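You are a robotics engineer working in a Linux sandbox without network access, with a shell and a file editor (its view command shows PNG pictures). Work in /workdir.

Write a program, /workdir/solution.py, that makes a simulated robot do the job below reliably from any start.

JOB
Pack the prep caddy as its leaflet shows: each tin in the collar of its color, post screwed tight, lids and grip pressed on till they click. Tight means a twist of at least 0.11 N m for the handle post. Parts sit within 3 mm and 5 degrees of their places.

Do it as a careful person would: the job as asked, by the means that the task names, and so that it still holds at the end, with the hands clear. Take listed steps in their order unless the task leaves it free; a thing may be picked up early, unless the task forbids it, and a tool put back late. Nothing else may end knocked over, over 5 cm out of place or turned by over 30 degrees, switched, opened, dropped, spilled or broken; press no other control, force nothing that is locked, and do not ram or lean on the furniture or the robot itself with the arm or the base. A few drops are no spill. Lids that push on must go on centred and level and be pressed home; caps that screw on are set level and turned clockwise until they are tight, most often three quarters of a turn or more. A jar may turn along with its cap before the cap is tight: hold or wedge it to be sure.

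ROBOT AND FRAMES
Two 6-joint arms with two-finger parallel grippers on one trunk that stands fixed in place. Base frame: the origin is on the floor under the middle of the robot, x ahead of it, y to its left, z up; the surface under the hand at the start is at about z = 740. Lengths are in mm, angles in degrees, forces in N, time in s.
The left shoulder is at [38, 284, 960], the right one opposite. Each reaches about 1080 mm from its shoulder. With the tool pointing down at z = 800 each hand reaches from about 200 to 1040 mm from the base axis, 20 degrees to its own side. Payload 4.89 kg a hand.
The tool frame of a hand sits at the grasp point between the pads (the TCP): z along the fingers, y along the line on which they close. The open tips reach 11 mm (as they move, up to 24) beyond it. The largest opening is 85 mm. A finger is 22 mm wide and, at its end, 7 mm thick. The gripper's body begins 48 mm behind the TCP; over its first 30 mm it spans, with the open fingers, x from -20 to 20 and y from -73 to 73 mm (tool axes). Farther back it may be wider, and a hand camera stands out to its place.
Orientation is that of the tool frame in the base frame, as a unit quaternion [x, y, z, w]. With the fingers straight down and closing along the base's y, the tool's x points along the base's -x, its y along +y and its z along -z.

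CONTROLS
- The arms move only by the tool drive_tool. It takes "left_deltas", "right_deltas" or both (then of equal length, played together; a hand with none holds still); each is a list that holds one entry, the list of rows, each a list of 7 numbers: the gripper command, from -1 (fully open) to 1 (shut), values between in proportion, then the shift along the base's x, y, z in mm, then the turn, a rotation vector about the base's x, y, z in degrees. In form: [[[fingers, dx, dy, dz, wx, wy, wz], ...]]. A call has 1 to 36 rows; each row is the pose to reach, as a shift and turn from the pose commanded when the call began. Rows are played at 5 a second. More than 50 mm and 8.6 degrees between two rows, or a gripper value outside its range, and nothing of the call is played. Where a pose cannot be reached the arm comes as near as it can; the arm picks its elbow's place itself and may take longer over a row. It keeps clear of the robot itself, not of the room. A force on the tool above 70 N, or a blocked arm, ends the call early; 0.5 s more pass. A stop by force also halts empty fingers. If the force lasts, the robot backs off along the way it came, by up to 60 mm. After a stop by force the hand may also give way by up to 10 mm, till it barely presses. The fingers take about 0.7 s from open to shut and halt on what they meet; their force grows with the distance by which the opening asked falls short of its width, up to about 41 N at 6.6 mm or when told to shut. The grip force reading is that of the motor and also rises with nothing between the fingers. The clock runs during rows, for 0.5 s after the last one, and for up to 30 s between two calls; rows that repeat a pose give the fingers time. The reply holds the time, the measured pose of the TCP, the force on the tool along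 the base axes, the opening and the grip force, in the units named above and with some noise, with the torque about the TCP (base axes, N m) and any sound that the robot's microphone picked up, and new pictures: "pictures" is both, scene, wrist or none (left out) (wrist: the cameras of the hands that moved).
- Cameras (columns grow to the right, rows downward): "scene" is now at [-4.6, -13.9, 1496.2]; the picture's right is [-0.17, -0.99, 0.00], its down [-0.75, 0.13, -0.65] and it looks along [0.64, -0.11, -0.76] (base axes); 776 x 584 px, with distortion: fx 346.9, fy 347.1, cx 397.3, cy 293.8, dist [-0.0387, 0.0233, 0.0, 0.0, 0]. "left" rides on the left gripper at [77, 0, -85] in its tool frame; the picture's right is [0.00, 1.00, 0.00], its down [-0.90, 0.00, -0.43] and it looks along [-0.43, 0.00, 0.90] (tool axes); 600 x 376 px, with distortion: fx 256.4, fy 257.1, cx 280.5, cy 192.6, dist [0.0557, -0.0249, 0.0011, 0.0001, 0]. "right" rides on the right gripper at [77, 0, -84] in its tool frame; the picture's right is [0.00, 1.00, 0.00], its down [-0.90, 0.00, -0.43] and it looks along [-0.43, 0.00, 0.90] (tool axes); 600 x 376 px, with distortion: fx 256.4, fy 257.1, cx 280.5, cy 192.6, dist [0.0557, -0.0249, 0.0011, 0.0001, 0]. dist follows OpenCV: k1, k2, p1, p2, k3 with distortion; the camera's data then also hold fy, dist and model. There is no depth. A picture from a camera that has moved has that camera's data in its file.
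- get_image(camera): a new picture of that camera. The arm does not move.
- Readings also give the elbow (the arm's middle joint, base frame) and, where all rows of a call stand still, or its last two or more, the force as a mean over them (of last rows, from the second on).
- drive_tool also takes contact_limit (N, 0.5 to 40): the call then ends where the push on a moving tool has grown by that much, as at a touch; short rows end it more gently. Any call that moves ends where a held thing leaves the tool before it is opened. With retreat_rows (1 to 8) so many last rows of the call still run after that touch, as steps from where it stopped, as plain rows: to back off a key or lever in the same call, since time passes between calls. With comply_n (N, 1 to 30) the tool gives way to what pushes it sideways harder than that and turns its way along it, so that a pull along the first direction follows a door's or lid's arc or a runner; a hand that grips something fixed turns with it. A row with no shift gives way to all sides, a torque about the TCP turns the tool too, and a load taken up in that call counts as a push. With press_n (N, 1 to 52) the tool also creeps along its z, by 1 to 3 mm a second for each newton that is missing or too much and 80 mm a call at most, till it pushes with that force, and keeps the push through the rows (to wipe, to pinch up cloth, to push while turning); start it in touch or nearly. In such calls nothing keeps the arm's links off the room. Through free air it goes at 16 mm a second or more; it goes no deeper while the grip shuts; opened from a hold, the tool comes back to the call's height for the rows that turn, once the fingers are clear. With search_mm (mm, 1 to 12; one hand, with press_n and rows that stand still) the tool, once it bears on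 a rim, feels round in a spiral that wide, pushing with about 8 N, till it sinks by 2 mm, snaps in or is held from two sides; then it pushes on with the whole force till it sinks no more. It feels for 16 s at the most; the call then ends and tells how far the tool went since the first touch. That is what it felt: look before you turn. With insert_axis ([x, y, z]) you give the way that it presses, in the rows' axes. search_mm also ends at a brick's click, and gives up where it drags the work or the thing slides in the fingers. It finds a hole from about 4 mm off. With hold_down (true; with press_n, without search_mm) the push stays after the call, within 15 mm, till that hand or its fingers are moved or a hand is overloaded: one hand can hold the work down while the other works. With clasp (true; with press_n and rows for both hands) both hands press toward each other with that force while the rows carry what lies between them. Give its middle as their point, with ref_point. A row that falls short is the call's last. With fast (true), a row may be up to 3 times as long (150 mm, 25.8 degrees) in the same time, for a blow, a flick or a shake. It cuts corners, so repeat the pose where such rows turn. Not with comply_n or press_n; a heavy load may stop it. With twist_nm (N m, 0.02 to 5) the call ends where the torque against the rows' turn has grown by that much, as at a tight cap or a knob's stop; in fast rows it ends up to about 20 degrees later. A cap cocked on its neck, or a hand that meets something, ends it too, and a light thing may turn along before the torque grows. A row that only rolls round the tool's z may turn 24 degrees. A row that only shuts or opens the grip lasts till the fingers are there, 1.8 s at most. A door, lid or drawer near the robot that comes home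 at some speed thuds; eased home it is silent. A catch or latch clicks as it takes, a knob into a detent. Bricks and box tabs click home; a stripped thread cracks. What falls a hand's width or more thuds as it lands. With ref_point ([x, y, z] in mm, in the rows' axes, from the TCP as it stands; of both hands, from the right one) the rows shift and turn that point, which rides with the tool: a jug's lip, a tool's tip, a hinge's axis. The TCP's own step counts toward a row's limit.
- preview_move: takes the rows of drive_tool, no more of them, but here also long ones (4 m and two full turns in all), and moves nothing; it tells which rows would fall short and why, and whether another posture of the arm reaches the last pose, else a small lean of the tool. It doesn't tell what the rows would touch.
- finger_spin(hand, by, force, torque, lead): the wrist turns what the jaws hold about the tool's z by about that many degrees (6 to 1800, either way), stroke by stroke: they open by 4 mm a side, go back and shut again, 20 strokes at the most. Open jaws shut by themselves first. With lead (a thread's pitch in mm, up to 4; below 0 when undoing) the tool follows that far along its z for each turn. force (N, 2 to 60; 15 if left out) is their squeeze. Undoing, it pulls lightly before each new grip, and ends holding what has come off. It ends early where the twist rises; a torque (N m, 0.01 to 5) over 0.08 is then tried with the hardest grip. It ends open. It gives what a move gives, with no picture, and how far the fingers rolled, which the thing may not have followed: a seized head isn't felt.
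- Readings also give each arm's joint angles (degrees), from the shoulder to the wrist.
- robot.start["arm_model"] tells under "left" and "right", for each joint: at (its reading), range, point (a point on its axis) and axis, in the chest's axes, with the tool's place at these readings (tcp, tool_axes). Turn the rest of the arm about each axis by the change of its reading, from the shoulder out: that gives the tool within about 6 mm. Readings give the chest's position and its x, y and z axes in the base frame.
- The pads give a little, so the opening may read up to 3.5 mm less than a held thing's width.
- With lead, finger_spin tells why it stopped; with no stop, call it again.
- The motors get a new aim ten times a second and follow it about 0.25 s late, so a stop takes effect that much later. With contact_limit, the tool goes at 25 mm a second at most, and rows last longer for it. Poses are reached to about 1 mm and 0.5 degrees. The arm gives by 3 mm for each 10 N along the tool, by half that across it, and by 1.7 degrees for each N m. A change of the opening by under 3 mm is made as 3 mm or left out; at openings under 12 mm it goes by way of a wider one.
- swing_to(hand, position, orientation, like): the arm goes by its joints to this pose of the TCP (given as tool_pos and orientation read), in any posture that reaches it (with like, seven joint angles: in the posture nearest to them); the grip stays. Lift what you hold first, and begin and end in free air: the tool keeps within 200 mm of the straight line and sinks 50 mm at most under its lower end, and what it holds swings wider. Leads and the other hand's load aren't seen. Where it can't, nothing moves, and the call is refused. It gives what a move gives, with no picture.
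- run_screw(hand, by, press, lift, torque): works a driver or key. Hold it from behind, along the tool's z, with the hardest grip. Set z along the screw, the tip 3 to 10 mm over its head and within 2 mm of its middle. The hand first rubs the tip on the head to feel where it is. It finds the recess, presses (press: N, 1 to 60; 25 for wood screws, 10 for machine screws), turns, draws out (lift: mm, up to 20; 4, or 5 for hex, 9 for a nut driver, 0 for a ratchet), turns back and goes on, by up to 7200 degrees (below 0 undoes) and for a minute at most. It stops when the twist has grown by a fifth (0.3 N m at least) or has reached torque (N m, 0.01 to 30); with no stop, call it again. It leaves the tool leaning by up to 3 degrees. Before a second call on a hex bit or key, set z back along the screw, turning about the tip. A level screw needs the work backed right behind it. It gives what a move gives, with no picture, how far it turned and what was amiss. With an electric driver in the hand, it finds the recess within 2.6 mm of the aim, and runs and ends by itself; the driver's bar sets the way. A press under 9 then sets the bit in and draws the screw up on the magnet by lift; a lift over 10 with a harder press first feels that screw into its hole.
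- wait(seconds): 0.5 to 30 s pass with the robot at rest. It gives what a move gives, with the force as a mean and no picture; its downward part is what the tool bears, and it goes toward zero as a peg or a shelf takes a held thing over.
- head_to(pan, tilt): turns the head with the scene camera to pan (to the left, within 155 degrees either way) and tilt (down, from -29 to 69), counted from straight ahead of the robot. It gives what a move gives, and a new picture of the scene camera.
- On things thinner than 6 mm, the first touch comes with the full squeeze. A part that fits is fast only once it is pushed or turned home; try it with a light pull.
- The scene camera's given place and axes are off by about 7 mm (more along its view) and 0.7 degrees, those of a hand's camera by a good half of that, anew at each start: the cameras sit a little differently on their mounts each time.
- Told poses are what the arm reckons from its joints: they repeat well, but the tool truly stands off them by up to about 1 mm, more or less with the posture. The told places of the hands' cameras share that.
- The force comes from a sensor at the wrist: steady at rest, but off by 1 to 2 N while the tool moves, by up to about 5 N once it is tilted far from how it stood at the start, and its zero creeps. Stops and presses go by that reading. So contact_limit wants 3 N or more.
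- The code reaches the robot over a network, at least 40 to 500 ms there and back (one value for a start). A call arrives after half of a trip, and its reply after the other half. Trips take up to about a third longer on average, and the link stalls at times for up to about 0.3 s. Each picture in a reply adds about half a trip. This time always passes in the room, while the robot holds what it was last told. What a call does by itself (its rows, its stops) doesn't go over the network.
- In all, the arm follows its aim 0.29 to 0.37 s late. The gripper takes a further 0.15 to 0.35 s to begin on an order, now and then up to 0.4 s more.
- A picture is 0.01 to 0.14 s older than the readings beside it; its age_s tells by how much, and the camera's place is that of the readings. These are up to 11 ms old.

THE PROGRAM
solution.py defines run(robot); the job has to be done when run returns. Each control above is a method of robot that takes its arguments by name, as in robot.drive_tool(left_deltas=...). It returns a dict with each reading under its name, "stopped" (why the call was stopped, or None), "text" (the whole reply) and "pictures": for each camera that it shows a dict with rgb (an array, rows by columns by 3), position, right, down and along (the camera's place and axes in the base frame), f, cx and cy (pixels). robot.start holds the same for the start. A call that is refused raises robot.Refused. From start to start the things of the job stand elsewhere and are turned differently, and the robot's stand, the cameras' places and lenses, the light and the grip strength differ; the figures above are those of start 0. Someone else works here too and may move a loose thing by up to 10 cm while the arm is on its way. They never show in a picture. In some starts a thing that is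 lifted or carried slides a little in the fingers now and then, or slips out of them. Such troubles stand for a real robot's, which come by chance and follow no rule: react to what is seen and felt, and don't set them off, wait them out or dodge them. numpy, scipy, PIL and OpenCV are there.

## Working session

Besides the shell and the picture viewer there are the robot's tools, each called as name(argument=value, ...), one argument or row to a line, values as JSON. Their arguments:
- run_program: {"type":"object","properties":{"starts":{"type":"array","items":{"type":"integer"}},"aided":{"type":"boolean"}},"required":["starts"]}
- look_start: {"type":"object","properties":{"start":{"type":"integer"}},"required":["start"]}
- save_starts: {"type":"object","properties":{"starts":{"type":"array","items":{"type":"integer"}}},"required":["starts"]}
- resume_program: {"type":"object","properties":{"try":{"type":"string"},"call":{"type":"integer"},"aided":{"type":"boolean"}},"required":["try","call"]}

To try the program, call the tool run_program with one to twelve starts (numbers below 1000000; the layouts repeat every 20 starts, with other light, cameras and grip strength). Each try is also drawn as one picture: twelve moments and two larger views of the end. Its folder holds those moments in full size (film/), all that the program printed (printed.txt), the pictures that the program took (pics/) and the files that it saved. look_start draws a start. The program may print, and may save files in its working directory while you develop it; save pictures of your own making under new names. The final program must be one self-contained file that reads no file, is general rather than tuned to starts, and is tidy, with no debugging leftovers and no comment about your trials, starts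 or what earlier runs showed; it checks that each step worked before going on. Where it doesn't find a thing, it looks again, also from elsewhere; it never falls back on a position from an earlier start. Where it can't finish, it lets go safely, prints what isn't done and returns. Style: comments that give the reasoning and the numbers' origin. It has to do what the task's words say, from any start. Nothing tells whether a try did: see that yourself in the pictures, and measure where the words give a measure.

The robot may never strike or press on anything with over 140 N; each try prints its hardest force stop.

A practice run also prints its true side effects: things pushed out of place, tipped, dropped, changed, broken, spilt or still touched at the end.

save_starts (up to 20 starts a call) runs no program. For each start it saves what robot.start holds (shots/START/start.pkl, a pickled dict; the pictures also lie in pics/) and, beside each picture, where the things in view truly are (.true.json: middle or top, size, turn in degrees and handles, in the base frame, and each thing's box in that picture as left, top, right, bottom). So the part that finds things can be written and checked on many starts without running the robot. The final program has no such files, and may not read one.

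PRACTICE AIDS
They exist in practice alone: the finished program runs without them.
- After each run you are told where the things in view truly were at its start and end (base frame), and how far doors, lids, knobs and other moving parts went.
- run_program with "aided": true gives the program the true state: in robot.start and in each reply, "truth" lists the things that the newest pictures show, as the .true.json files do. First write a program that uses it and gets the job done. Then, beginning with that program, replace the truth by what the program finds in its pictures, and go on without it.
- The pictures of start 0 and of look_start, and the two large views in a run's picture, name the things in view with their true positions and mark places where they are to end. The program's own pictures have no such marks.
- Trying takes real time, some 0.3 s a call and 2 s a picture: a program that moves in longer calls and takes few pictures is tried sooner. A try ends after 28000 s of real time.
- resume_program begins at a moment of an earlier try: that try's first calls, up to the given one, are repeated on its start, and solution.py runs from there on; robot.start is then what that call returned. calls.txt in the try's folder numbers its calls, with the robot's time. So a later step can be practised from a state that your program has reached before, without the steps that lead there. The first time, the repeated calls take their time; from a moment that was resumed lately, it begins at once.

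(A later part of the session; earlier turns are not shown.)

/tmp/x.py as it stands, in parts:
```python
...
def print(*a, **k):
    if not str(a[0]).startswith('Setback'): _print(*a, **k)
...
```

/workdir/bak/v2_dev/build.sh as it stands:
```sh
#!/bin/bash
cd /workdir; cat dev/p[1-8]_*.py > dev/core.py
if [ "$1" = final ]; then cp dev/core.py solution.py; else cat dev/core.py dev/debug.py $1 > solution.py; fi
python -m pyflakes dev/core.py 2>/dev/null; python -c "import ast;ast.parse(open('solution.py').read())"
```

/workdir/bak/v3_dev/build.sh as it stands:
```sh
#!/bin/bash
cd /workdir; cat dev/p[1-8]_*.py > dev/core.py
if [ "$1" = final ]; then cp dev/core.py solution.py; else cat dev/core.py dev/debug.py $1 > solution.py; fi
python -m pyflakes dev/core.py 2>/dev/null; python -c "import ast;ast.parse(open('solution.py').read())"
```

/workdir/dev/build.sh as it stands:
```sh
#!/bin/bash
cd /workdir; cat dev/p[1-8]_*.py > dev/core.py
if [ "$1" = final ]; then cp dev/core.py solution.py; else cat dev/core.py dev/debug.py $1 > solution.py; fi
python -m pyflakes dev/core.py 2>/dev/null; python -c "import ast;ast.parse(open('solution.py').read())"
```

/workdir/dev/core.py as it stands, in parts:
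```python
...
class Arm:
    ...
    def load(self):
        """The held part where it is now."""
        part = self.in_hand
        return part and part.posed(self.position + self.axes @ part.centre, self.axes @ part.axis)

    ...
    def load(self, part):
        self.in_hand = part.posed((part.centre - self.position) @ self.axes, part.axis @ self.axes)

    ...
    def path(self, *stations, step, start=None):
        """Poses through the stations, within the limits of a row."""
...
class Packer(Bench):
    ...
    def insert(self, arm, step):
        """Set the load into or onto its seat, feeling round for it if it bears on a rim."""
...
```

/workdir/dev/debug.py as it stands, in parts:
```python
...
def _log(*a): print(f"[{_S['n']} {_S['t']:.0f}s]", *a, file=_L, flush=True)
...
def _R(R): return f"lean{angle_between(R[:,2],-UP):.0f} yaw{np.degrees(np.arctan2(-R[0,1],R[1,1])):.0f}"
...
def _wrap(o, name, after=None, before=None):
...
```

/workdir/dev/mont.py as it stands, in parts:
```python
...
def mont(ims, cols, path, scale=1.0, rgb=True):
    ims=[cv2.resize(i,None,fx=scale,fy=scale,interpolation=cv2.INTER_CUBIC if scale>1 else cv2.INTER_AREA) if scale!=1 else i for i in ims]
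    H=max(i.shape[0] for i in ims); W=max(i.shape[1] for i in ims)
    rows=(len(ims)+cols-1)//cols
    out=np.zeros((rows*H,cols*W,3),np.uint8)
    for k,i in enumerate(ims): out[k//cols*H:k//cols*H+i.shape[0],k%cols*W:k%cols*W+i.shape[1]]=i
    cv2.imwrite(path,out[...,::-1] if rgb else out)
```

View /workdir/runs/021_start2009/film.png

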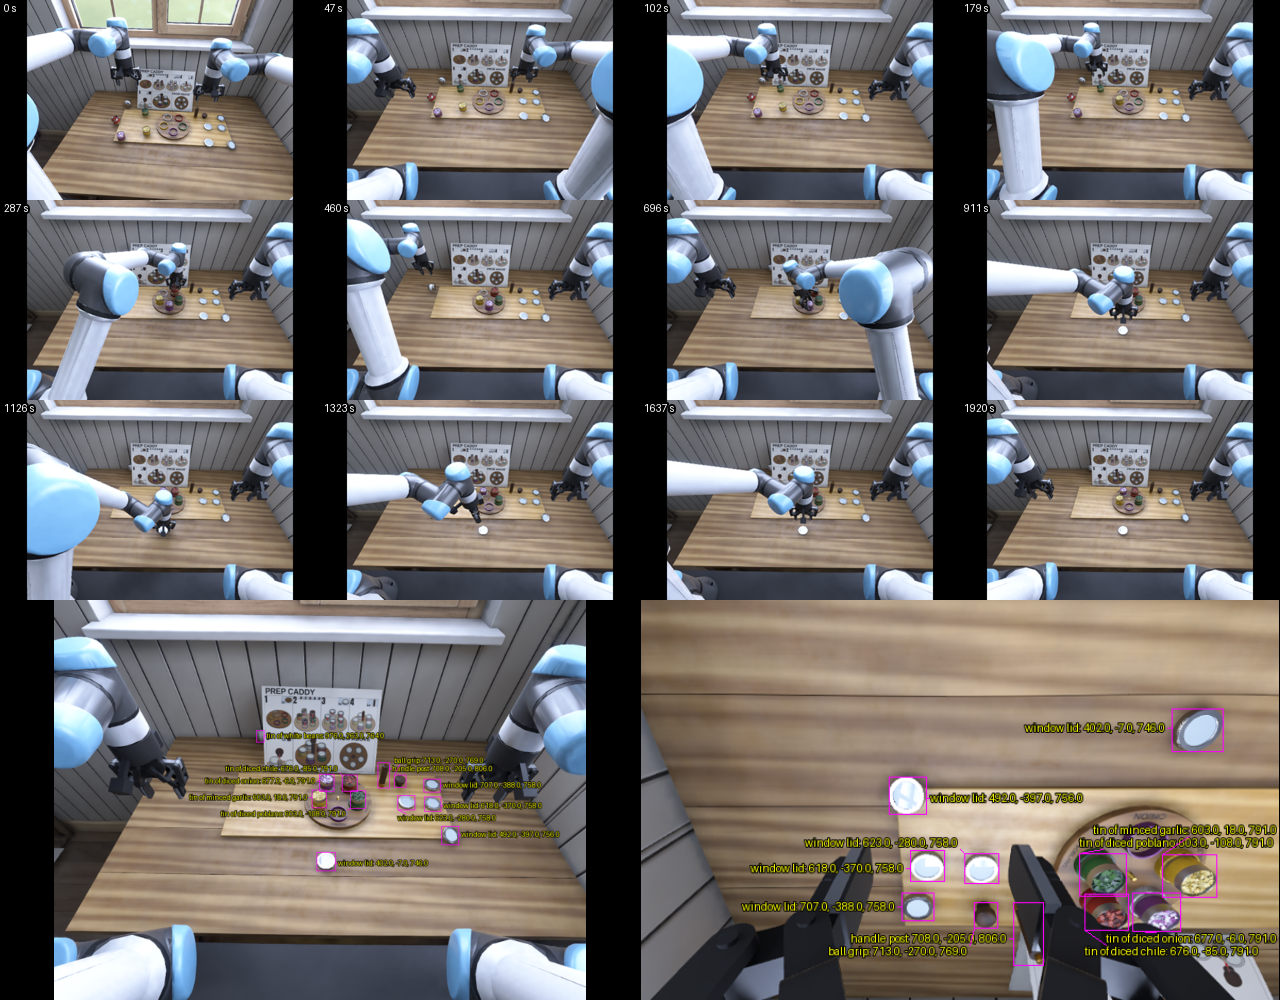

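```bash
cd /workdir && cp solution.py bak/v3_final_solution.py; cat dev/mont.py; ls runs/021_start2009/pics/*.png | xargs -n1 basename | sed 's/.png//' | tr '\n' ' '; cat runs/021_start2009/pics/$(ls runs/021_start2009/pics | grep json | sed -n 40p)
```

```text
import cv2, numpy as np
def mont(ims, cols, path, scale=1.0, rgb=True):
    ims=[cv2.resize(i,None,fx=scale,fy=scale,interpolation=cv2.INTER_CUBIC if scale>1 else cv2.INTER_AREA) if scale!=1 else i for i in ims]
    H=max(i.shape[0] for i in ims); W=max(i.shape[1] for i in ims)
    rows=(len(ims)+cols-1)//cols
    out=np.zeros((rows*H,cols*W,3),np.uint8)
    for k,i in enumerate(ims): out[k//cols*H:k//cols*H+i.shape[0],k%cols*W:k%cols*W+i.shape[1]]=i
    cv2.imwrite(path,out[...,::-1] if rgb else out)
000_left 000_right 000_scene 004_scene 006_right 009_right 014_right 017_right 019_right 022_right 024_right 027_right 029_right 032_right 034_right 037_right 041_left 044_left 047_left 050_left 052_left 055_left 057_left 060_left 062_left 065_left 067_left 070_left 073_left 076_left 083_left 089_left 092_left 095_left 103_left 108_left 111_left 114_left 121_left 127_left 129_left 132_left 134_left 137_left 145_left 150_left 152_left 155_left 157_left 161_left 172_left 175_left 177_left 179_left 182_left 184_left 187_left 197_left 199_left 202_left 204_left 206_left 209_left 212_left 223_left 225_left 227_left 230_left 232_scene 235_right 237_right 239_right 241_right 244_right 246_right 248_right 250_right 252_right 254_right 256_right 260_left 262_left 264_left 266_left 268_left 270_left 273_left 276_left 278_left 280_left 282_left 285_right 288_right 290_right 293_left 297_right 304_right 311_right 313_right 316_right 323_right 333_left 336_left 338_left 340_left 343_left 349_left 359_left 361_left 363_left 365_left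 368_left 375_left 384_left 386_left 388_left 391_left 394_left 400_left 409_left 412_left 414_left 416_left 419_left 425_left 435_left 437_left 439_left 441_left 444_left 450_left 460_left 462_left 464_left 466_left 469_left 475_left 485_left 487_left 489_left 491_left 494_left 500_left 510_left 512_left 514_left 516_left 519_left 525_left 535_left 537_left 539_left 541_left 544_left 550_left 559_left 562_left 564_left 566_left 569_left 575_left 584_left 586_left 588_left 591_left 594_left 600_left 609_left 611_left 613_left 615_left 618_left 625_left 634_left 636_left 638_left 640_left 643_left 649_left 659_left 661_left 663_left 665_left 668_left 674_left 683_left 685_left 687_left 690_left 693_left 699_left 708_left 710_left 712_left 714_left 717_left 723_left 733_left 735_left 737_left 739_left 742_left 748_left 757_left 759_left 761_left 763_left 767_left 773_left 782_left 784_left 786_left 788_left 791_left 797_left {"position": [480.7, -45.6, 937.7], "right": [0.0014, 1.0, 0.0016], "down": [0.9023, -0.0019, 0.4312], "along": [0.4312, 0.0007, -0.9023], "f": 256.4, "cx": 280.5, "cy": 192.6, "fy": 257.1, "dist": [0.0557, -0.0249, 0.0011, 0.0001, 0], "model": "radial", "age_s": 0.052}
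```

```bash
cd /workdir && cat > dev/sheet.py <<'E'
import sys,glob,cv2; sys.path.insert(0,'dev')
from mont import mont
d,lo,hi,cols,sc=sys.argv[1],int(sys.argv[2]),int(sys.argv[3]),int(sys.argv[4]),float(sys.argv[5])
ims=[]
for f in sorted(glob.glob(f'runs/{d}/pics/*.png')):
    n=int(f.split('/')[-1].split('_')[0])
    if lo<=n<=hi and (len(sys.argv)<7 or sys.argv[6] in f):
        im=cv2.imread(f); im=cv2.resize(im,(600,376)); cv2.putText(im,f.split('/')[-1][:-4],(5,32),0,1.2,(0,255,255),3); ims.append(im)
mont(ims,cols,'/tmp/sheet.png',sc,rgb=False)
E
python dev/sheet.py 021_start2009 172 304 5 0.5 left
```

```text
(no output)
```

View /tmp/sheet.png

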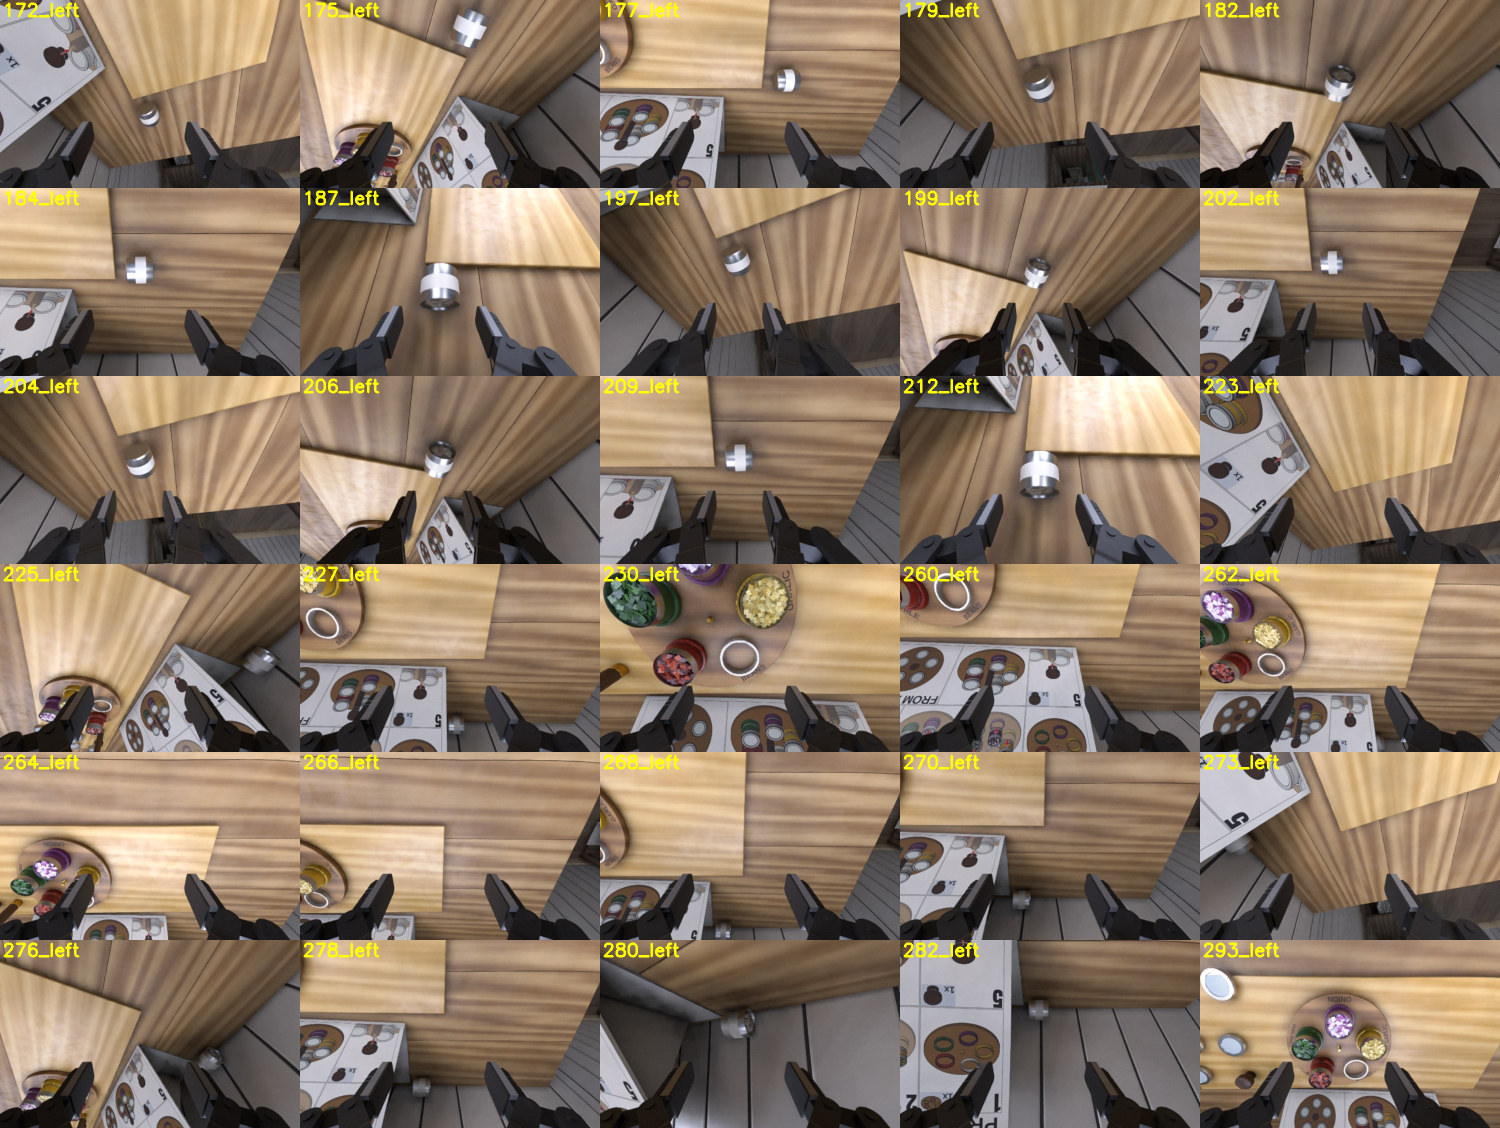

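```bash
cd /workdir && python dev/sheet.py 021_start2009 150 161 3 0.6 left && sed -n '160,172p;186,197p;211,223p' runs/021_start2009/calls.txt | tr '\n' ';'; cat >> dev/debug.py <<'E'
_wrap(Arm, 'grip', lambda r, s, p: _log('  gripped', s.position, _R(s.axes), 'gap', s.gap, 'force', s.reply[s.name + '_grip_force'], 'in hand', s.in_hand.centre, s.in_hand.axis))
def _short(r, s, poses, **o):
    if not r and not o: _log('  SHORT', s.name, 'wanted', poses[-1][0], _R(poses[-1][1]), 'got', s.position, _R(s.axes), 'rows', len(poses), 'from', poses[0][0], _R(poses[0][1]), 'joints', s.reply[s.name + '_joint angles'], [l for l in s.reply['text'].split('\n') if not l.startswith(('time_s', 'left_', 'right_', 'chest', 'head p'))])
_wrap(Arm, 'play', _short)
E
dev/build.sh
```

```text
160 420.6 s drive_tool;161 425.0 s drive_tool;162 425.2 s get_image;163 432.1 s drive_tool;164 432.4 s get_image;165 436.7 s drive_tool;166 436.9 s get_image;167 446.7 s drive_tool;168 446.9 s get_image;169 454.6 s drive_tool;170 454.9 s get_image;171 459.8 s drive_tool;172 460.1 s get_image;186 504.5 s drive_tool;187 504.8 s get_image;188 509.1 s drive_tool;189 509.4 s get_image;190 518.7 s drive_tool;191 519.0 s get_image;192 524.1 s drive_tool;193 525.4 s head_to;194 527.2 s drive_tool;195 531.4 s drive_tool;196 531.8 s get_image;197 535.9 s drive_tool;211 570.2 s drive_tool;212 570.5 s get_image;213 573.2 s drive_tool;214 573.5 s get_image;215 576.1 s drive_tool;216 576.4 s get_image;217 580.7 s drive_tool;218 585.0 s drive_tool;219 585.3 s get_image;220 588.0 s drive_tool;221 588.2 s get_image;222 590.9 s drive_tool;223 591.1 s get_image;
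```

View /tmp/sheet.png

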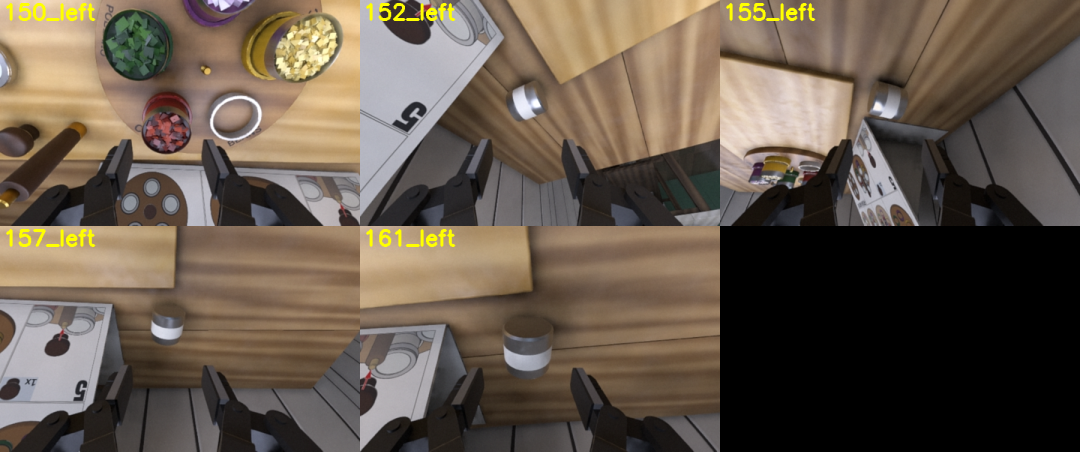

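run_program(
  starts=[2009,2006],
  aided=true,
)

```text
start 2009: the program ran to its end; ended at 959 s after 363 calls; force stops 0; side effects: none; picture: runs/022_start2009/film.png
truly, at the start (base frame, mm): tin of diced onion middle [502.0, 274.0, 775.0], turned -180.0 degrees; tin of diced poblano middle [716.0, 157.0, 775.0], turned 36.0 degrees; tin of diced chile middle [633.0, 346.0, 769.0], turned 134.0 degrees; tin of white beans middle [813.0, 314.0, 764.0], turned -96.0 degrees; tin of minced garlic middle [553.0, 125.0, 775.0], turned -90.0 degrees; window lid middle [492.0, -397.0, 756.0], turned 102.0 degrees; window lid middle [499.0, -261.0, 758.0], turned 145.0 degrees; window lid middle [623.0, -280.0, 758.0], turned -90.0 degrees; window lid middle [618.0, -370.0, 758.0], turned -90.0 degrees; window lid middle [707.0, -388.0, 758.0], turned -139.0 degrees; handle post middle [708.0, -205.0, 806.0], turned -90.0 degrees; ball grip middle [713.0, -270.0, 769.0], turned -90.0 degrees; prep caddy middle [623.0, -45.0, 767.0], turned -90.0 degrees; bamboo prep board middle [623.0, -45.0, 752.0], turned -90.0 degrees; caddy leaflet middle [877.0, 18.0, 873.0], turned -92.0 degrees
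truly, at the end (base frame, mm): tin of diced onion middle [558.0, -44.0, 791.0], turned -180.0 degrees; tin of diced poblano middle [603.0, -108.0, 791.0], turned 36.0 degrees; tin of diced chile middle [677.0, -84.0, 791.0], turned 132.0 degrees; tin of white beans middle [677.0, -6.0, 791.0], turned -165.0 degrees; tin of minced garlic middle [603.0, 18.0, 791.0], turned -90.0 degrees; window lid middle [603.0, 18.0, 811.0], turned 99.0 degrees; window lid middle [558.0, -44.0, 811.0], turned 145.0 degrees; window lid middle [677.0, -84.0, 811.0], turned -71.0 degrees; window lid middle [677.0, -6.0, 811.0], turned -90.0 degrees; window lid middle [603.0, -108.0, 811.0], turned -139.0 degrees; handle post middle [623.0, -45.0, 823.0], turned -85.0 degrees; ball grip middle [623.0, -45.0, 884.0], turned -93.0 degrees
Setback: it slipped out of the fingers.
The caddy is packed.

start 2006: the program ran to its end; ended at 813 s after 315 calls; force stops 0; side effects: none; picture: runs/022_start2006/film.png
truly, at the start (base frame, mm): tin of diced onion middle [516.0, 216.0, 770.0], turned -35.0 degrees; tin of diced poblano middle [776.0, 142.0, 775.0], turned -93.0 degrees; tin of diced chile middle [673.0, 195.0, 775.0], turned -90.0 degrees; tin of white beans middle [775.0, 307.0, 775.0], turned -77.0 degrees; tin of minced garlic middle [603.0, 125.0, 775.0], turned -90.0 degrees; window lid middle [588.0, -215.0, 758.0], turned -90.0 degrees; window lid middle [527.0, -325.0, 756.0], turned 113.0 degrees; window lid middle [673.0, -280.0, 758.0], turned -90.0 degrees; window lid middle [650.0, -397.0, 758.0], turned -137.0 degrees; window lid middle [734.0, -401.0, 758.0], turned -170.0 degrees; handle post middle [758.0, -205.0, 806.0],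 turned -90.0 degrees; ball grip middle [735.0, -254.0, 769.0], turned -174.0 degrees; prep caddy middle [673.0, -45.0, 767.0], turned -90.0 degrees; bamboo prep board middle [673.0, -45.0, 752.0], turned -90.0 degrees; caddy leaflet middle [930.0, -28.0, 873.0], turned -89.0 degrees
truly, at the end (base frame, mm): tin of diced onion middle [607.0, -45.0, 791.0], turned -34.0 degrees; tin of diced poblano middle [653.0, -108.0, 791.0], turned -94.0 degrees; tin of diced chile middle [726.0, -85.0, 791.0], turned -87.0 degrees; tin of white beans middle [728.0, -7.0, 791.0], turned -78.0 degrees; tin of minced garlic middle [654.0, 17.0, 791.0], turned -90.0 degrees; window lid middle [607.0, -45.0, 811.0], turned -90.0 degrees; window lid middle [728.0, -7.0, 811.0], turned 116.0 degrees; window lid middle [654.0, 17.0, 811.0], turned -90.0 degrees; window lid middle [653.0, -108.0, 811.0], turned -137.0 degrees; window lid middle [726.0, -85.0, 811.0], turned -171.0 degrees; handle post middle [673.0, -46.0, 823.0], turned -85.0 degrees; ball grip middle [673.0, -46.0, 884.0], turned -175.0 degrees
The caddy is packed.
```

```bash
cd /workdir && cat > dev/picmap.py <<'E'
import sys,glob,json
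d='runs/'+sys.argv[1]; lo,hi=int(sys.argv[2]),int(sys.argv[3])
F=iter(sorted(f for f in glob.glob(d+'/pics/*.png') if '/000_' not in f))
prev=0; out=[]
for l in open(d+'/calls.txt'):
    n,t,_,k=l.split()[:4]; s=f'{n}:{float(t)-prev:.1f}'; prev=float(t)
    if k in('get_image','head_to'):
        f=next(F); j=json.load(open(f[:-3]+'json')); s=f"\n{n} PIC {f.split('/')[-1][:-4]} {[round(x) for x in j['position']]} {[round(x,2) for x in j['along']]}"
    if lo<=int(n)<=hi: out.append(s)
print(' '.join(out))
E
python dev/picmap.py 021_start2009 134 186; grep -n "gripped\|SETBACK\|RESTAGE" runs/022_start2009/log.txt | cut -c1-170 | head -12; python dev/picmap.py 021_start2006 1 130 | tail -32
```

```text
134:2.0 135:4.3 136:1.5 137:2.0 138:7.3 139:2.0 
140 PIC 172_left [682, 147, 994] [0.21, 0.57, -0.8] 141:7.0 
142 PIC 175_left [682, 392, 993] [0.21, -0.57, -0.79] 143:4.4 
144 PIC 177_left [649, 269, 1036] [0.43, 0.0, -0.9] 145:9.2 
146 PIC 179_left [701, 230, 938] [0.19, 0.69, -0.7] 147:7.9 
148 PIC 182_left [701, 512, 938] [0.19, -0.69, -0.7] 149:5.0 
150 PIC 184_left [662, 371, 987] [0.43, -0.0, -0.9] 151:6.4 152:6.4 
153 PIC 187_left [738, 444, 910] [0.01, -0.45, -0.89] 154:1.7 155:4.9 156:2.4 157:2.0 158:1.5 159:2.1 160:1.9 161:4.4 
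162 PIC 197_left [694, 266, 994] [0.21, 0.57, -0.79] 163:6.9 
164 PIC 199_left [694, 510, 994] [0.21, -0.57, -0.79] 165:4.3 
166 PIC 202_left [662, 387, 1035] [0.43, -0.0, -0.9] 167:9.8 
168 PIC 204_left [701, 230, 938] [0.19, 0.69, -0.7] 169:7.7 
170 PIC 206_left [701, 512, 938] [0.19, -0.69, -0.7] 171:4.9 
172 PIC 209_left [662, 370, 987] [0.44, 0.0, -0.9] 173:6.3 174:6.4 
175 PIC 212_left [736, 443, 909] [0.02, -0.45, -0.89] 176:1.7 177:4.9 178:2.5 179:2.0 180:4.0 181:1.5 182:1.9 183:3.8 184:2.0 
185 PIC 223_left [665, 92, 994] [0.21, 0.57, -0.79] 186:6.9
11:[62 161s]   gripped [553.4 125.  792.9] lean0 yaw-0 gap 47.9 force 36.9 in hand [ 0.5  0.  17.9] [-0.  0. -1.]
23:[78 192s]   gripped [715.2 157.3 793.5] lean0 yaw0 gap 47.9 force 36.7 in hand [-0.7 -0.  18.5] [ 0.  0. -1.]
35:[94 227s]   gripped [501.9 273.7 792.7] lean0 yaw0 gap 47.9 force 36.4 in hand [-0.1  0.  17.7] [-0.  0. -1.]
47:[114 278s]   gripped [633.1 352.5 784.8] lean19 yaw-0 gap 47.6 force 36.6 in hand [ 0.  -0.  17.9] [-0.  0. -1.]
56:[128 313s]   plan left lean8 yaw-7 gap 70.0 cost 58 RESTAGE white tin[681.3 252.8 775.9] t90.0@-120 q0.51 
59:[134 336s]   gripped [817.8 313.8 775.2] lean7 yaw-7 gap 47.6 force 36.5 in hand [ 6.7 -0.  10.5] [-1.   0.   0.1]
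67:[154 396s]   gripped [669.5 232.6 784.8] lean38 yaw61 gap 47.6 force 36.4 in hand [-5.3  0.  15.3] [ 0.8 -0.  -0.6]
79:[173 439s]   gripped [ 499.3 -261.   775.3] lean0 yaw0 gap 54.4 force 36.6 in hand [ 0.2 -0.  17.3] [ 0.  0. -1.]
95:[197 485s]   gripped [ 622.8 -279.9  774.9] lean0 yaw-0 gap 54.4 force 36.8 in hand [-0.1  0.  16.9] [-0.  0. -1.]
97:[199 488s]   SETBACK it slipped out of the fingers ['travel', 'move', 'play', 'take']
105:[216 529s]   gripped [ 707.1 -387.6  775.4] lean0 yaw0 gap 54.4 force 36.0 in hand [ 0.4 -0.  17.4] [-0.  0. -1.]
121:[240 576s]   gripped [ 625.3 -285.9  774.8] lean0 yaw22 gap 54.4 force 36.5 in hand [ 0.1  0.  16.8] [ 0.  0. -1.]
31 PIC 041_left [596, -45, 1014] [0.43, -0.0, -0.9] 32:4.7 
33 PIC 043_left [660, -121, 968] [0.07, 0.42, -0.9] 34:7.3 35:1.3 
36 PIC 048_left [660, 30, 969] [0.08, -0.42, -0.9] 37:4.7 
38 PIC 051_left [597, -46, 909] [0.43, 0.0, -0.9] 39:3.7 
40 PIC 053_left [532, -45, 886] [0.77, -0.01, -0.64] 41:4.3 
42 PIC 056_left [662, -46, 964] [0.1, 0.0, -1.0] 43:4.1 
44 PIC 058_left [735, 155, 1036] [0.43, 0.0, -0.9] 45:2.7 
46 PIC 061_left [595, 154, 1036] [0.43, 0.0, -0.9] 47:2.7 
48 PIC 063_left [456, 154, 1035] [0.43, 0.0, -0.9] 49:2.9 
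50 PIC 066_left [455, 325, 1036] [0.43, -0.0, -0.9] 51:2.7 
52 PIC 068_left [596, 325, 1036] [0.43, -0.0, -0.9] 53:2.7 
54 PIC 071_left [735, 325, 1036] [0.43, -0.0, -0.9] 55:33.6 
56 PIC 074_left [527, 125, 999] [0.43, -0.0, -0.9] 57:2.7 58:2.1 
59 PIC 077_left [526, 125, 910] [0.43, -0.0, -0.9] 60:1.6 61:3.7 62:2.3 63:1.9 64:3.5 
65 PIC 084_left [575, 18, 919] [0.43, -0.0, -0.9] 66:2.0 67:3.1 68:1.5 69:1.8 
70 PIC 090_left [575, 18, 938] [0.43, -0.0, -0.9] 71:3.4 
72 PIC 093_left [699, 142, 1000] [0.42, 0.0, -0.91] 73:2.5 74:2.1 
75 PIC 096_left [698, 142, 911] [0.42, 0.0, -0.91] 76:1.5 77:3.7 78:2.3 79:1.9 80:5.7 
81 PIC 103_left [575, -108, 919] [0.43, -0.0, -0.9] 82:1.9 83:3.2 84:1.4 85:1.9 
86 PIC 109_left [575, -108, 938] [0.43, -0.0, -0.9] 87:4.3 
88 PIC 112_left [596, 195, 999] [0.43, -0.0, -0.9] 89:2.6 90:2.1 
91 PIC 115_left [595, 195, 910] [0.43, -0.0, -0.9] 92:1.6 93:3.6 94:2.3 95:1.9 96:6.0 
97 PIC 122_left [650, -84, 919] [0.43, -0.0, -0.9] 98:1.9 99:3.1 100:1.5 101:1.9 
102 PIC 128_left [648, -84, 937] [0.44, -0.0, -0.9] 103:5.0 
104 PIC 130_left [698, 307, 999] [0.43, 0.0, -0.9] 105:2.6 106:2.1 
107 PIC 134_left [698, 307, 911] [0.43, 0.0, -0.91] 108:1.5 109:3.7 110:2.3 111:1.9 112:5.5 
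113 PIC 141_left [650, -6, 919] [0.43, -0.0, -0.9] 114:1.9 115:3.2 116:1.4 117:1.9 
118 PIC 146_left [649, -6, 938] [0.43, 0.0, -0.9] 119:5.4 
120 PIC 149_left [477, 76, 943] [0.19, 0.68, -0.71] 121:7.7 
122 PIC 151_left [478, 357, 943] [0.18, -0.69, -0.7] 123:4.9 
124 PIC 153_left [439, 217, 993] [0.43, -0.01, -0.91] 125:4.0 126:2.5 
127 PIC 157_left [392, 218, 864] [0.74, -0.01, -0.67] 128:1.5 129:3.7 130:2.3
```

```bash
cd /workdir; python dev/picmap.py 021_start2006 127 420 | cut -c1-110 | awk 'NR<=30'; cat > dev/probe.py <<'E'
def run(robot):
    for line in robot.start["text"].split("\n"):
        if not line.startswith(("chest", "head")) and "elbow" not in line and "torque" not in line:
            print(line[:400])
E
cp dev/probe.py solution.py
```

```text
127 PIC 157_left [392, 218, 864] [0.74, -0.01, -0.67] 128:1.5 129:3.7 130:2.3 131:1.9 132:5.7 133:1.7 134:3.9 
140 PIC 172_left [405, -128, 994] [0.21, 0.57, -0.8] 141:6.9 
142 PIC 174_left [406, 117, 994] [0.2, -0.58, -0.79] 143:4.3 
144 PIC 176_left [372, -5, 1035] [0.43, -0.0, -0.9] 145:4.5 
146 PIC 178_left [359, -6, 986] [0.43, -0.0, -0.9] 147:2.5 148:2.1 
149 PIC 182_left [359, -6, 899] [0.43, -0.0, -0.9] 150:1.5 151:3.7 152:2.3 153:1.9 154:4.3 
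155 PIC 188_left [530, -45, 920] [0.43, -0.0, -0.9] 156:1.9 157:3.1 158:1.4 159:1.9 
160 PIC 194_left [529, -45, 938] [0.43, -0.0, -0.9] 161:5.4 162:3.3 
163 PIC 197_right [511, -216, 982] [0.43, 0.0, -0.9] 164:2.6 165:2.3 
166 PIC 200_right [512, -217, 875] [0.43, 0.0, -0.9] 167:1.7 168:1.9 169:4.6 
170 PIC 205_right [544, -340, 994] [0.21, 0.57, -0.79] 171:6.9 
172 PIC 207_right [544, -95, 995] [0.21, -0.57, -0.8] 173:4.3 
174 PIC 209_right [511, -217, 1036] [0.43, -0.0, -0.9] 175:7.9 
176 PIC 212_right [573, -398, 982] [0.43, -0.0, -0.9] 177:2.5 178:2.3 
179 PIC 215_right [573, -398, 875] [0.43, -0.0, -0.9] 180:1.6 181:1.8 182:2.3 183:1.9 184:6.2 
185 PIC 221_right [529, -46, 935] [0.43, 0.0, -0.9] 186:1.9 187:2.3 188:1.5 189:1.9 190:1.3 191:1.7 192:1.7 19
197 PIC 234_right [529, -48, 970] [0.43, 0.0, -0.9] 198:4.6 199:1.9 
200 PIC 237_right [656, -401, 983] [0.43, -0.0, -0.9] 201:2.5 202:2.3 
203 PIC 241_right [657, -402, 874] [0.43, -0.0, -0.9] 204:1.5 205:1.9 206:2.3 207:1.9 208:5.7 
209 PIC 247_right [575, -109, 934] [0.43, -0.0, -0.9] 210:1.9 211:2.3 212:17.5 213:1.4 214:1.5 215:1.9 216:1.3
223 PIC 262_right [575, -109, 971] [0.43, -0.0, -0.9] 224:3.2 225:1.9 
226 PIC 265_right [596, -282, 982] [0.43, -0.0, -0.9] 227:2.6 228:2.3 
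229 PIC 269_right [596, -282, 875] [0.43, -0.0, -0.9] 230:1.5 231:1.9 232:2.1 233:2.0 234:4.7 
235 PIC 275_right [650, -86, 935] [0.43, 0.0, -0.9] 236:1.9 237:1.9 238:2.7 239:1.5 240:1.4 241:1.9 242:1.3 24
249 PIC 290_right [648, -86, 970] [0.43, -0.0, -0.9] 250:3.8 251:1.9 
252 PIC 293_right [521, -294, 982] [0.43, 0.0, -0.9] 253:2.5 254:2.3 
255 PIC 296_right [521, -295, 875] [0.43, 0.0, -0.9] 256:1.5 257:1.9 258:2.3 259:1.9 260:5.7 
261 PIC 303_right [650, -8, 935] [0.43, 0.0, -0.9] 262:2.0 263:2.6 264:1.5 265:1.9 266:1.3 267:1.9 268:1.6 269
273 PIC 315_right [649, -8, 971] [0.43, -0.0, -0.9] 274:5.2 275:2.1 
```

resume_program(
  try="021_start2009",
  call=179,
  aided=true,
)

```text
start 2009: the program ran to its end; ended at 484 s after 0 calls; force stops 0; side effects: pc beans is still touched; picture: runs/023_start2009/film.png
truly, at the start (base frame, mm): tin of diced onion middle [502.0, 274.0, 775.0], turned -180.0 degrees; tin of diced poblano middle [716.0, 157.0, 775.0], turned 36.0 degrees; tin of diced chile middle [633.0, 346.0, 769.0], turned 134.0 degrees; tin of white beans middle [813.0, 314.0, 764.0], turned -96.0 degrees; tin of minced garlic middle [553.0, 125.0, 775.0], turned -90.0 degrees; window lid middle [492.0, -397.0, 756.0], turned 102.0 degrees; window lid middle [499.0, -261.0, 758.0], turned 145.0 degrees; window lid middle [623.0, -280.0, 758.0], turned -90.0 degrees; window lid middle [618.0, -370.0, 758.0], turned -90.0 degrees; window lid middle [707.0, -388.0, 758.0], turned -139.0 degrees; handle post middle [708.0, -205.0, 806.0], turned -90.0 degrees; ball grip middle [713.0, -270.0, 769.0], turned -90.0 degrees; prep caddy middle [623.0, -45.0, 767.0], turned -90.0 degrees; bamboo prep board middle [623.0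, -45.0, 752.0], turned -90.0 degrees; caddy leaflet middle [877.0, 18.0, 873.0], turned -92.0 degrees
truly, at the end (base frame, mm): tin of diced onion middle [557.0, -45.0, 791.0], turned -180.0 degrees; tin of diced poblano middle [603.0, -108.0, 791.0], turned 36.0 degrees; tin of diced chile middle [676.0, -85.0, 791.0], turned 132.0 degrees; tin of white beans middle [739.0, 372.0, 793.0], turned 180.0 degrees; tin of minced garlic middle [603.0, 18.0, 791.0], turned -90.0 degrees; window lid middle [492.0, -397.0, 756.0], turned 102.0 degrees; window lid middle [499.0, -261.0, 758.0], turned 145.0 degrees; window lid middle [623.0, -280.0, 758.0], turned -90.0 degrees; window lid middle [618.0, -370.0, 758.0], turned -90.0 degrees; window lid middle [707.0, -388.0, 758.0], turned -139.0 degrees; handle post middle [708.0, -205.0, 806.0], turned -90.0 degrees; ball grip middle [713.0, -270.0, 769.0], turned -90.0 degrees; caddy leaflet middle [877.0, 18.0, 873.0], turned -92.0 degrees; prep caddy middle [623.0, -45.0, 767.0], turned -90.0 degrees
time_s: 484.2
left_tool_pos: [738.4, 387.8, 800.1]
left_orientation: [0.644, -0.623, 0.318, 0.31]
left_ft_force: [-1.5, 1.2, -1.8]
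left_finger_gap: 47.3
left_grip_force: 37.1
left_joint angles: [-24.6, 45.3, 0.0, 87.5, 105.8, 42.8, 55.3]
right_tool_pos: [410.0, -350.5, 1040.0]
right_orientation: [0.0, 1.0, -0.002, 0.0]
right_ft_force: [-0.3, 0.4, -0.6]
right_finger_gap: 85.3
right_grip_force: 0.0
right_joint angles: [-10.7, -21.3, 0.0, 122.2, 100.9, 90.2, -10.7]
left joints allow a turn about the tool's z of: [230.0, -120.0]
```

resume_program(
  try="021_start2009",
  call=180,
  aided=true,
)

```text
start 2009: the program ran to its end; ended at 492 s after 0 calls; force stops 0; side effects: pc beans is still touched; picture: runs/024_start2009/film.png
truly, at the start (base frame, mm): tin of diced onion middle [502.0, 274.0, 775.0], turned -180.0 degrees; tin of diced poblano middle [716.0, 157.0, 775.0], turned 36.0 degrees; tin of diced chile middle [633.0, 346.0, 769.0], turned 134.0 degrees; tin of white beans middle [813.0, 314.0, 764.0], turned -96.0 degrees; tin of minced garlic middle [553.0, 125.0, 775.0], turned -90.0 degrees; window lid middle [492.0, -397.0, 756.0], turned 102.0 degrees; window lid middle [499.0, -261.0, 758.0], turned 145.0 degrees; window lid middle [623.0, -280.0, 758.0], turned -90.0 degrees; window lid middle [618.0, -370.0, 758.0], turned -90.0 degrees; window lid middle [707.0, -388.0, 758.0], turned -139.0 degrees; handle post middle [708.0, -205.0, 806.0], turned -90.0 degrees; ball grip middle [713.0, -270.0, 769.0], turned -90.0 degrees; prep caddy middle [623.0, -45.0, 767.0], turned -90.0 degrees; bamboo prep board middle [623.0, -45.0, 752.0], turned -90.0 degrees; caddy leaflet middle [877.0, 18.0, 873.0], turned -92.0 degrees
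truly, at the end (base frame, mm): tin of diced onion middle [557.0, -45.0, 791.0], turned -180.0 degrees; tin of diced poblano middle [603.0, -108.0, 791.0], turned 36.0 degrees; tin of diced chile middle [676.0, -85.0, 791.0], turned 132.0 degrees; tin of white beans middle [677.0, -7.0, 817.0], turned 158.0 degrees; tin of minced garlic middle [603.0, 18.0, 791.0], turned -90.0 degrees; window lid middle [492.0, -397.0, 756.0], turned 102.0 degrees; window lid middle [499.0, -261.0, 758.0], turned 145.0 degrees; window lid middle [623.0, -280.0, 758.0], turned -90.0 degrees; window lid middle [618.0, -370.0, 758.0], turned -90.0 degrees; window lid middle [707.0, -388.0, 758.0], turned -139.0 degrees; handle post middle [708.0, -205.0, 806.0], turned -90.0 degrees; ball grip middle [713.0, -270.0, 769.0], turned -90.0 degrees; prep caddy middle [623.0, -45.0, 767.0], turned -90.0 degrees; bamboo prep board middle [623.0, -45.0, 752.0], turned -90.0 degrees; caddy leaflet middle [877.0, 18.0, 873.0], turned -92.0 degrees
time_s: 491.7
left_tool_pos: [670.3, -5.4, 832.6]
left_orientation: [0.107, 0.941, -0.036, 0.32]
left_ft_force: [-0.4, 1.0, -0.8]
left_finger_gap: 47.3
left_grip_force: 37.1
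left_joint angles: [27.4, 41.3, 0.0, 102.0, 180.0, 98.7, 11.5]
right_tool_pos: [410.0, -350.5, 1040.0]
right_orientation: [0.0, 1.0, -0.001, 0.0]
right_ft_force: [-0.4, 0.2, 0.1]
right_finger_gap: 85.3
right_grip_force: 0.0
right_joint angles: [-10.7, -21.3, 0.0, 122.2, 100.9, 90.2, -10.7]
left joints allow a turn about the tool's z of: [180.0, -160.0]
```

resume_program(
  try="021_start2006",
  call=132,
  aided=true,
)

```text
start 2006: the program ran to its end; ended at 318 s after 0 calls; force stops 0; side effects: pc onion is still touched; picture: runs/025_start2006/film.png
truly, at the start (base frame, mm): tin of diced onion middle [516.0, 216.0, 770.0], turned -35.0 degrees; tin of diced poblano middle [776.0, 142.0, 775.0], turned -93.0 degrees; tin of diced chile middle [673.0, 195.0, 775.0], turned -90.0 degrees; tin of white beans middle [775.0, 307.0, 775.0], turned -77.0 degrees; tin of minced garlic middle [603.0, 125.0, 775.0], turned -90.0 degrees; window lid middle [588.0, -215.0, 758.0], turned -90.0 degrees; window lid middle [527.0, -325.0, 756.0], turned 113.0 degrees; window lid middle [673.0, -280.0, 758.0], turned -90.0 degrees; window lid middle [650.0, -397.0, 758.0], turned -137.0 degrees; window lid middle [734.0, -401.0, 758.0], turned -170.0 degrees; handle post middle [758.0, -205.0, 806.0], turned -90.0 degrees; ball grip middle [735.0, -254.0, 769.0], turned -174.0 degrees; prep caddy middle [673.0, -45.0, 767.0], turned -90.0 degrees; bamboo prep board middle [673.0, -45.0, 752.0], turned -90.0 degrees; caddy leaflet middle [930.0, -28.0, 873.0], turned -89.0 degrees
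truly, at the end (base frame, mm): tin of diced onion middle [596.0, -45.0, 804.0], turned -29.0 degrees; tin of diced poblano middle [652.0, -108.0, 791.0], turned -93.0 degrees; tin of diced chile middle [726.0, -84.0, 791.0], turned -90.0 degrees; tin of white beans middle [726.0, -6.0, 791.0], turned -77.0 degrees; tin of minced garlic middle [653.0, 18.0, 791.0], turned -90.0 degrees; window lid middle [588.0, -215.0, 758.0], turned -90.0 degrees; window lid middle [527.0, -325.0, 756.0], turned 113.0 degrees; window lid middle [673.0, -280.0, 758.0], turned -90.0 degrees; window lid middle [650.0, -397.0, 758.0], turned -137.0 degrees; window lid middle [734.0, -401.0, 758.0], turned -170.0 degrees; handle post middle [758.0, -205.0, 806.0], turned -90.0 degrees; ball grip middle [735.0, -254.0, 769.0], turned -174.0 degrees; prep caddy middle [673.0, -45.0, 767.0], turned -90.0 degrees; bamboo prep board middle [673.0, -45.0, 752.0], turned -90.0 degrees; caddy leaflet middle [930.0, -28.0, 873.0], turned -89.0 degrees
time_s: 318.2
left_tool_pos: [608.1, -45.5, 842.6]
left_orientation: [0.005, 1.0, -0.001, 0.003]
left_ft_force: [1.1, -1.2, 13.9]
left_finger_gap: 47.1
left_grip_force: 43.3
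left_joint angles: [29.6, 39.5, 0.0, 81.8, 121.6, 90.1, 29.0]
right_tool_pos: [410.1, -350.4, 1040.2]
right_orientation: [0.0, 1.0, 0.001, 0.0]
right_ft_force: [-0.1, 0.2, -0.2]
right_finger_gap: 85.2
right_grip_force: 0.1
right_joint angles: [-10.9, -21.2, 0.0, 122.1, 100.8, 89.9, -10.9]
left joints allow a turn about the tool's z of: [200.0, -140.0]
```

```bash
cd /workdir && dev/build.sh final && cmp solution.py bak/v3_final_solution.py && echo "clean build restored"; python dev/picmap.py 021_start2006 127 141; grep -n "purple" runs/022_start2006/log.txt | cut -c1-150 | tail -7;  grep -n -A12 "STEP tin purple" runs/022_start2006/log.txt | cut -c1-150
```

```text
clean build restored

127 PIC 157_left [392, 218, 864] [0.74, -0.01, -0.67] 128:1.5 129:3.7 130:2.3 131:1.9 132:5.7 133:1.7 134:3.9 135:1.7 136:1.6 137:1.5 138:1.9 139:4.7 
140 PIC 172_left [405, -128, 994] [0.21, 0.57, -0.8] 141:6.9
3:[53 114s] found 12 of 12 in 14 grip[ 735.2 -255.1  769.5] t0.0@47 q0.73; purple tin[515.3 215.8 769.1] t22.8@178 q0.71; post[ 758.2 -206.2  806.5] t
54:[117 275s] STEP tin purple purple tin[515.3 215.8 769.1] t22.8@178 q0.71
55:[123 294s]   seen purple tin[515.6 215.9 768.7] t22.7@179 q0.73 d [ 0.4  0.1 -0.5]
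57:[126 300s]   seen purple tin[515.6 215.9 768.9] t22.7@180 q0.71 d [0.  0.1 0.2]
60:[132 315s]   load purple tin[606.4 -44.9 817.2] t0.9@148 q0.81 slid [-0.3  0.1 -0.3] 0.7 gap 47.7
65:[137 324s]   seated purple tin 0.71
66:[137 324s] STEP lid purple lid[ 588.1 -215.   758. ] t0.0@-108 q0.50
54:[117 275s] STEP tin purple purple tin[515.3 215.8 769.1] t22.8@178 q0.71
55-[123 294s]   seen purple tin[515.6 215.9 768.7] t22.7@179 q0.73 d [ 0.4  0.1 -0.5]
56-[123 294s]   plan left lean23 yaw-1 gap 70.0 cost 16  
57-[126 300s]   seen purple tin[515.6 215.9 768.9] t22.7@180 q0.71 d [0.  0.1 0.2]
58-[128 306s]      l {'contact_limit': 5.0} [508.5, 216.2, 784.9] F [-0.4, 0.7, 1.3] gap 70.4 
59-[129 308s]   gripped [508.4 216.4 785.3] lean23 yaw-1 gap 47.7 force 42.4 in hand [-0.3 -0.  17.9] [-0. -0. -1.]
60-[132 315s]   load purple tin[606.4 -44.9 817.2] t0.9@148 q0.81 slid [-0.3  0.1 -0.3] 0.7 gap 47.7
61-[132 315s]   caddy [672.5 -45.4 768. ] 179.8 0.68
62-[134 321s]      l {'contact_limit': 5.0} [606.0, -45.1, 808.4] F [-0.6, -0.8, 0.9] gap 47.7 TOUCH 
63-[134 321s]   proud -0.2
64-[137 324s]   caddy [672.4 -45.4 768. ] 179.9 0.69
65-[137 324s]   seated purple tin 0.71
66-[137 324s] STEP lid purple lid[ 588.1 -215.   758. ] t0.0@-108 q0.50
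```

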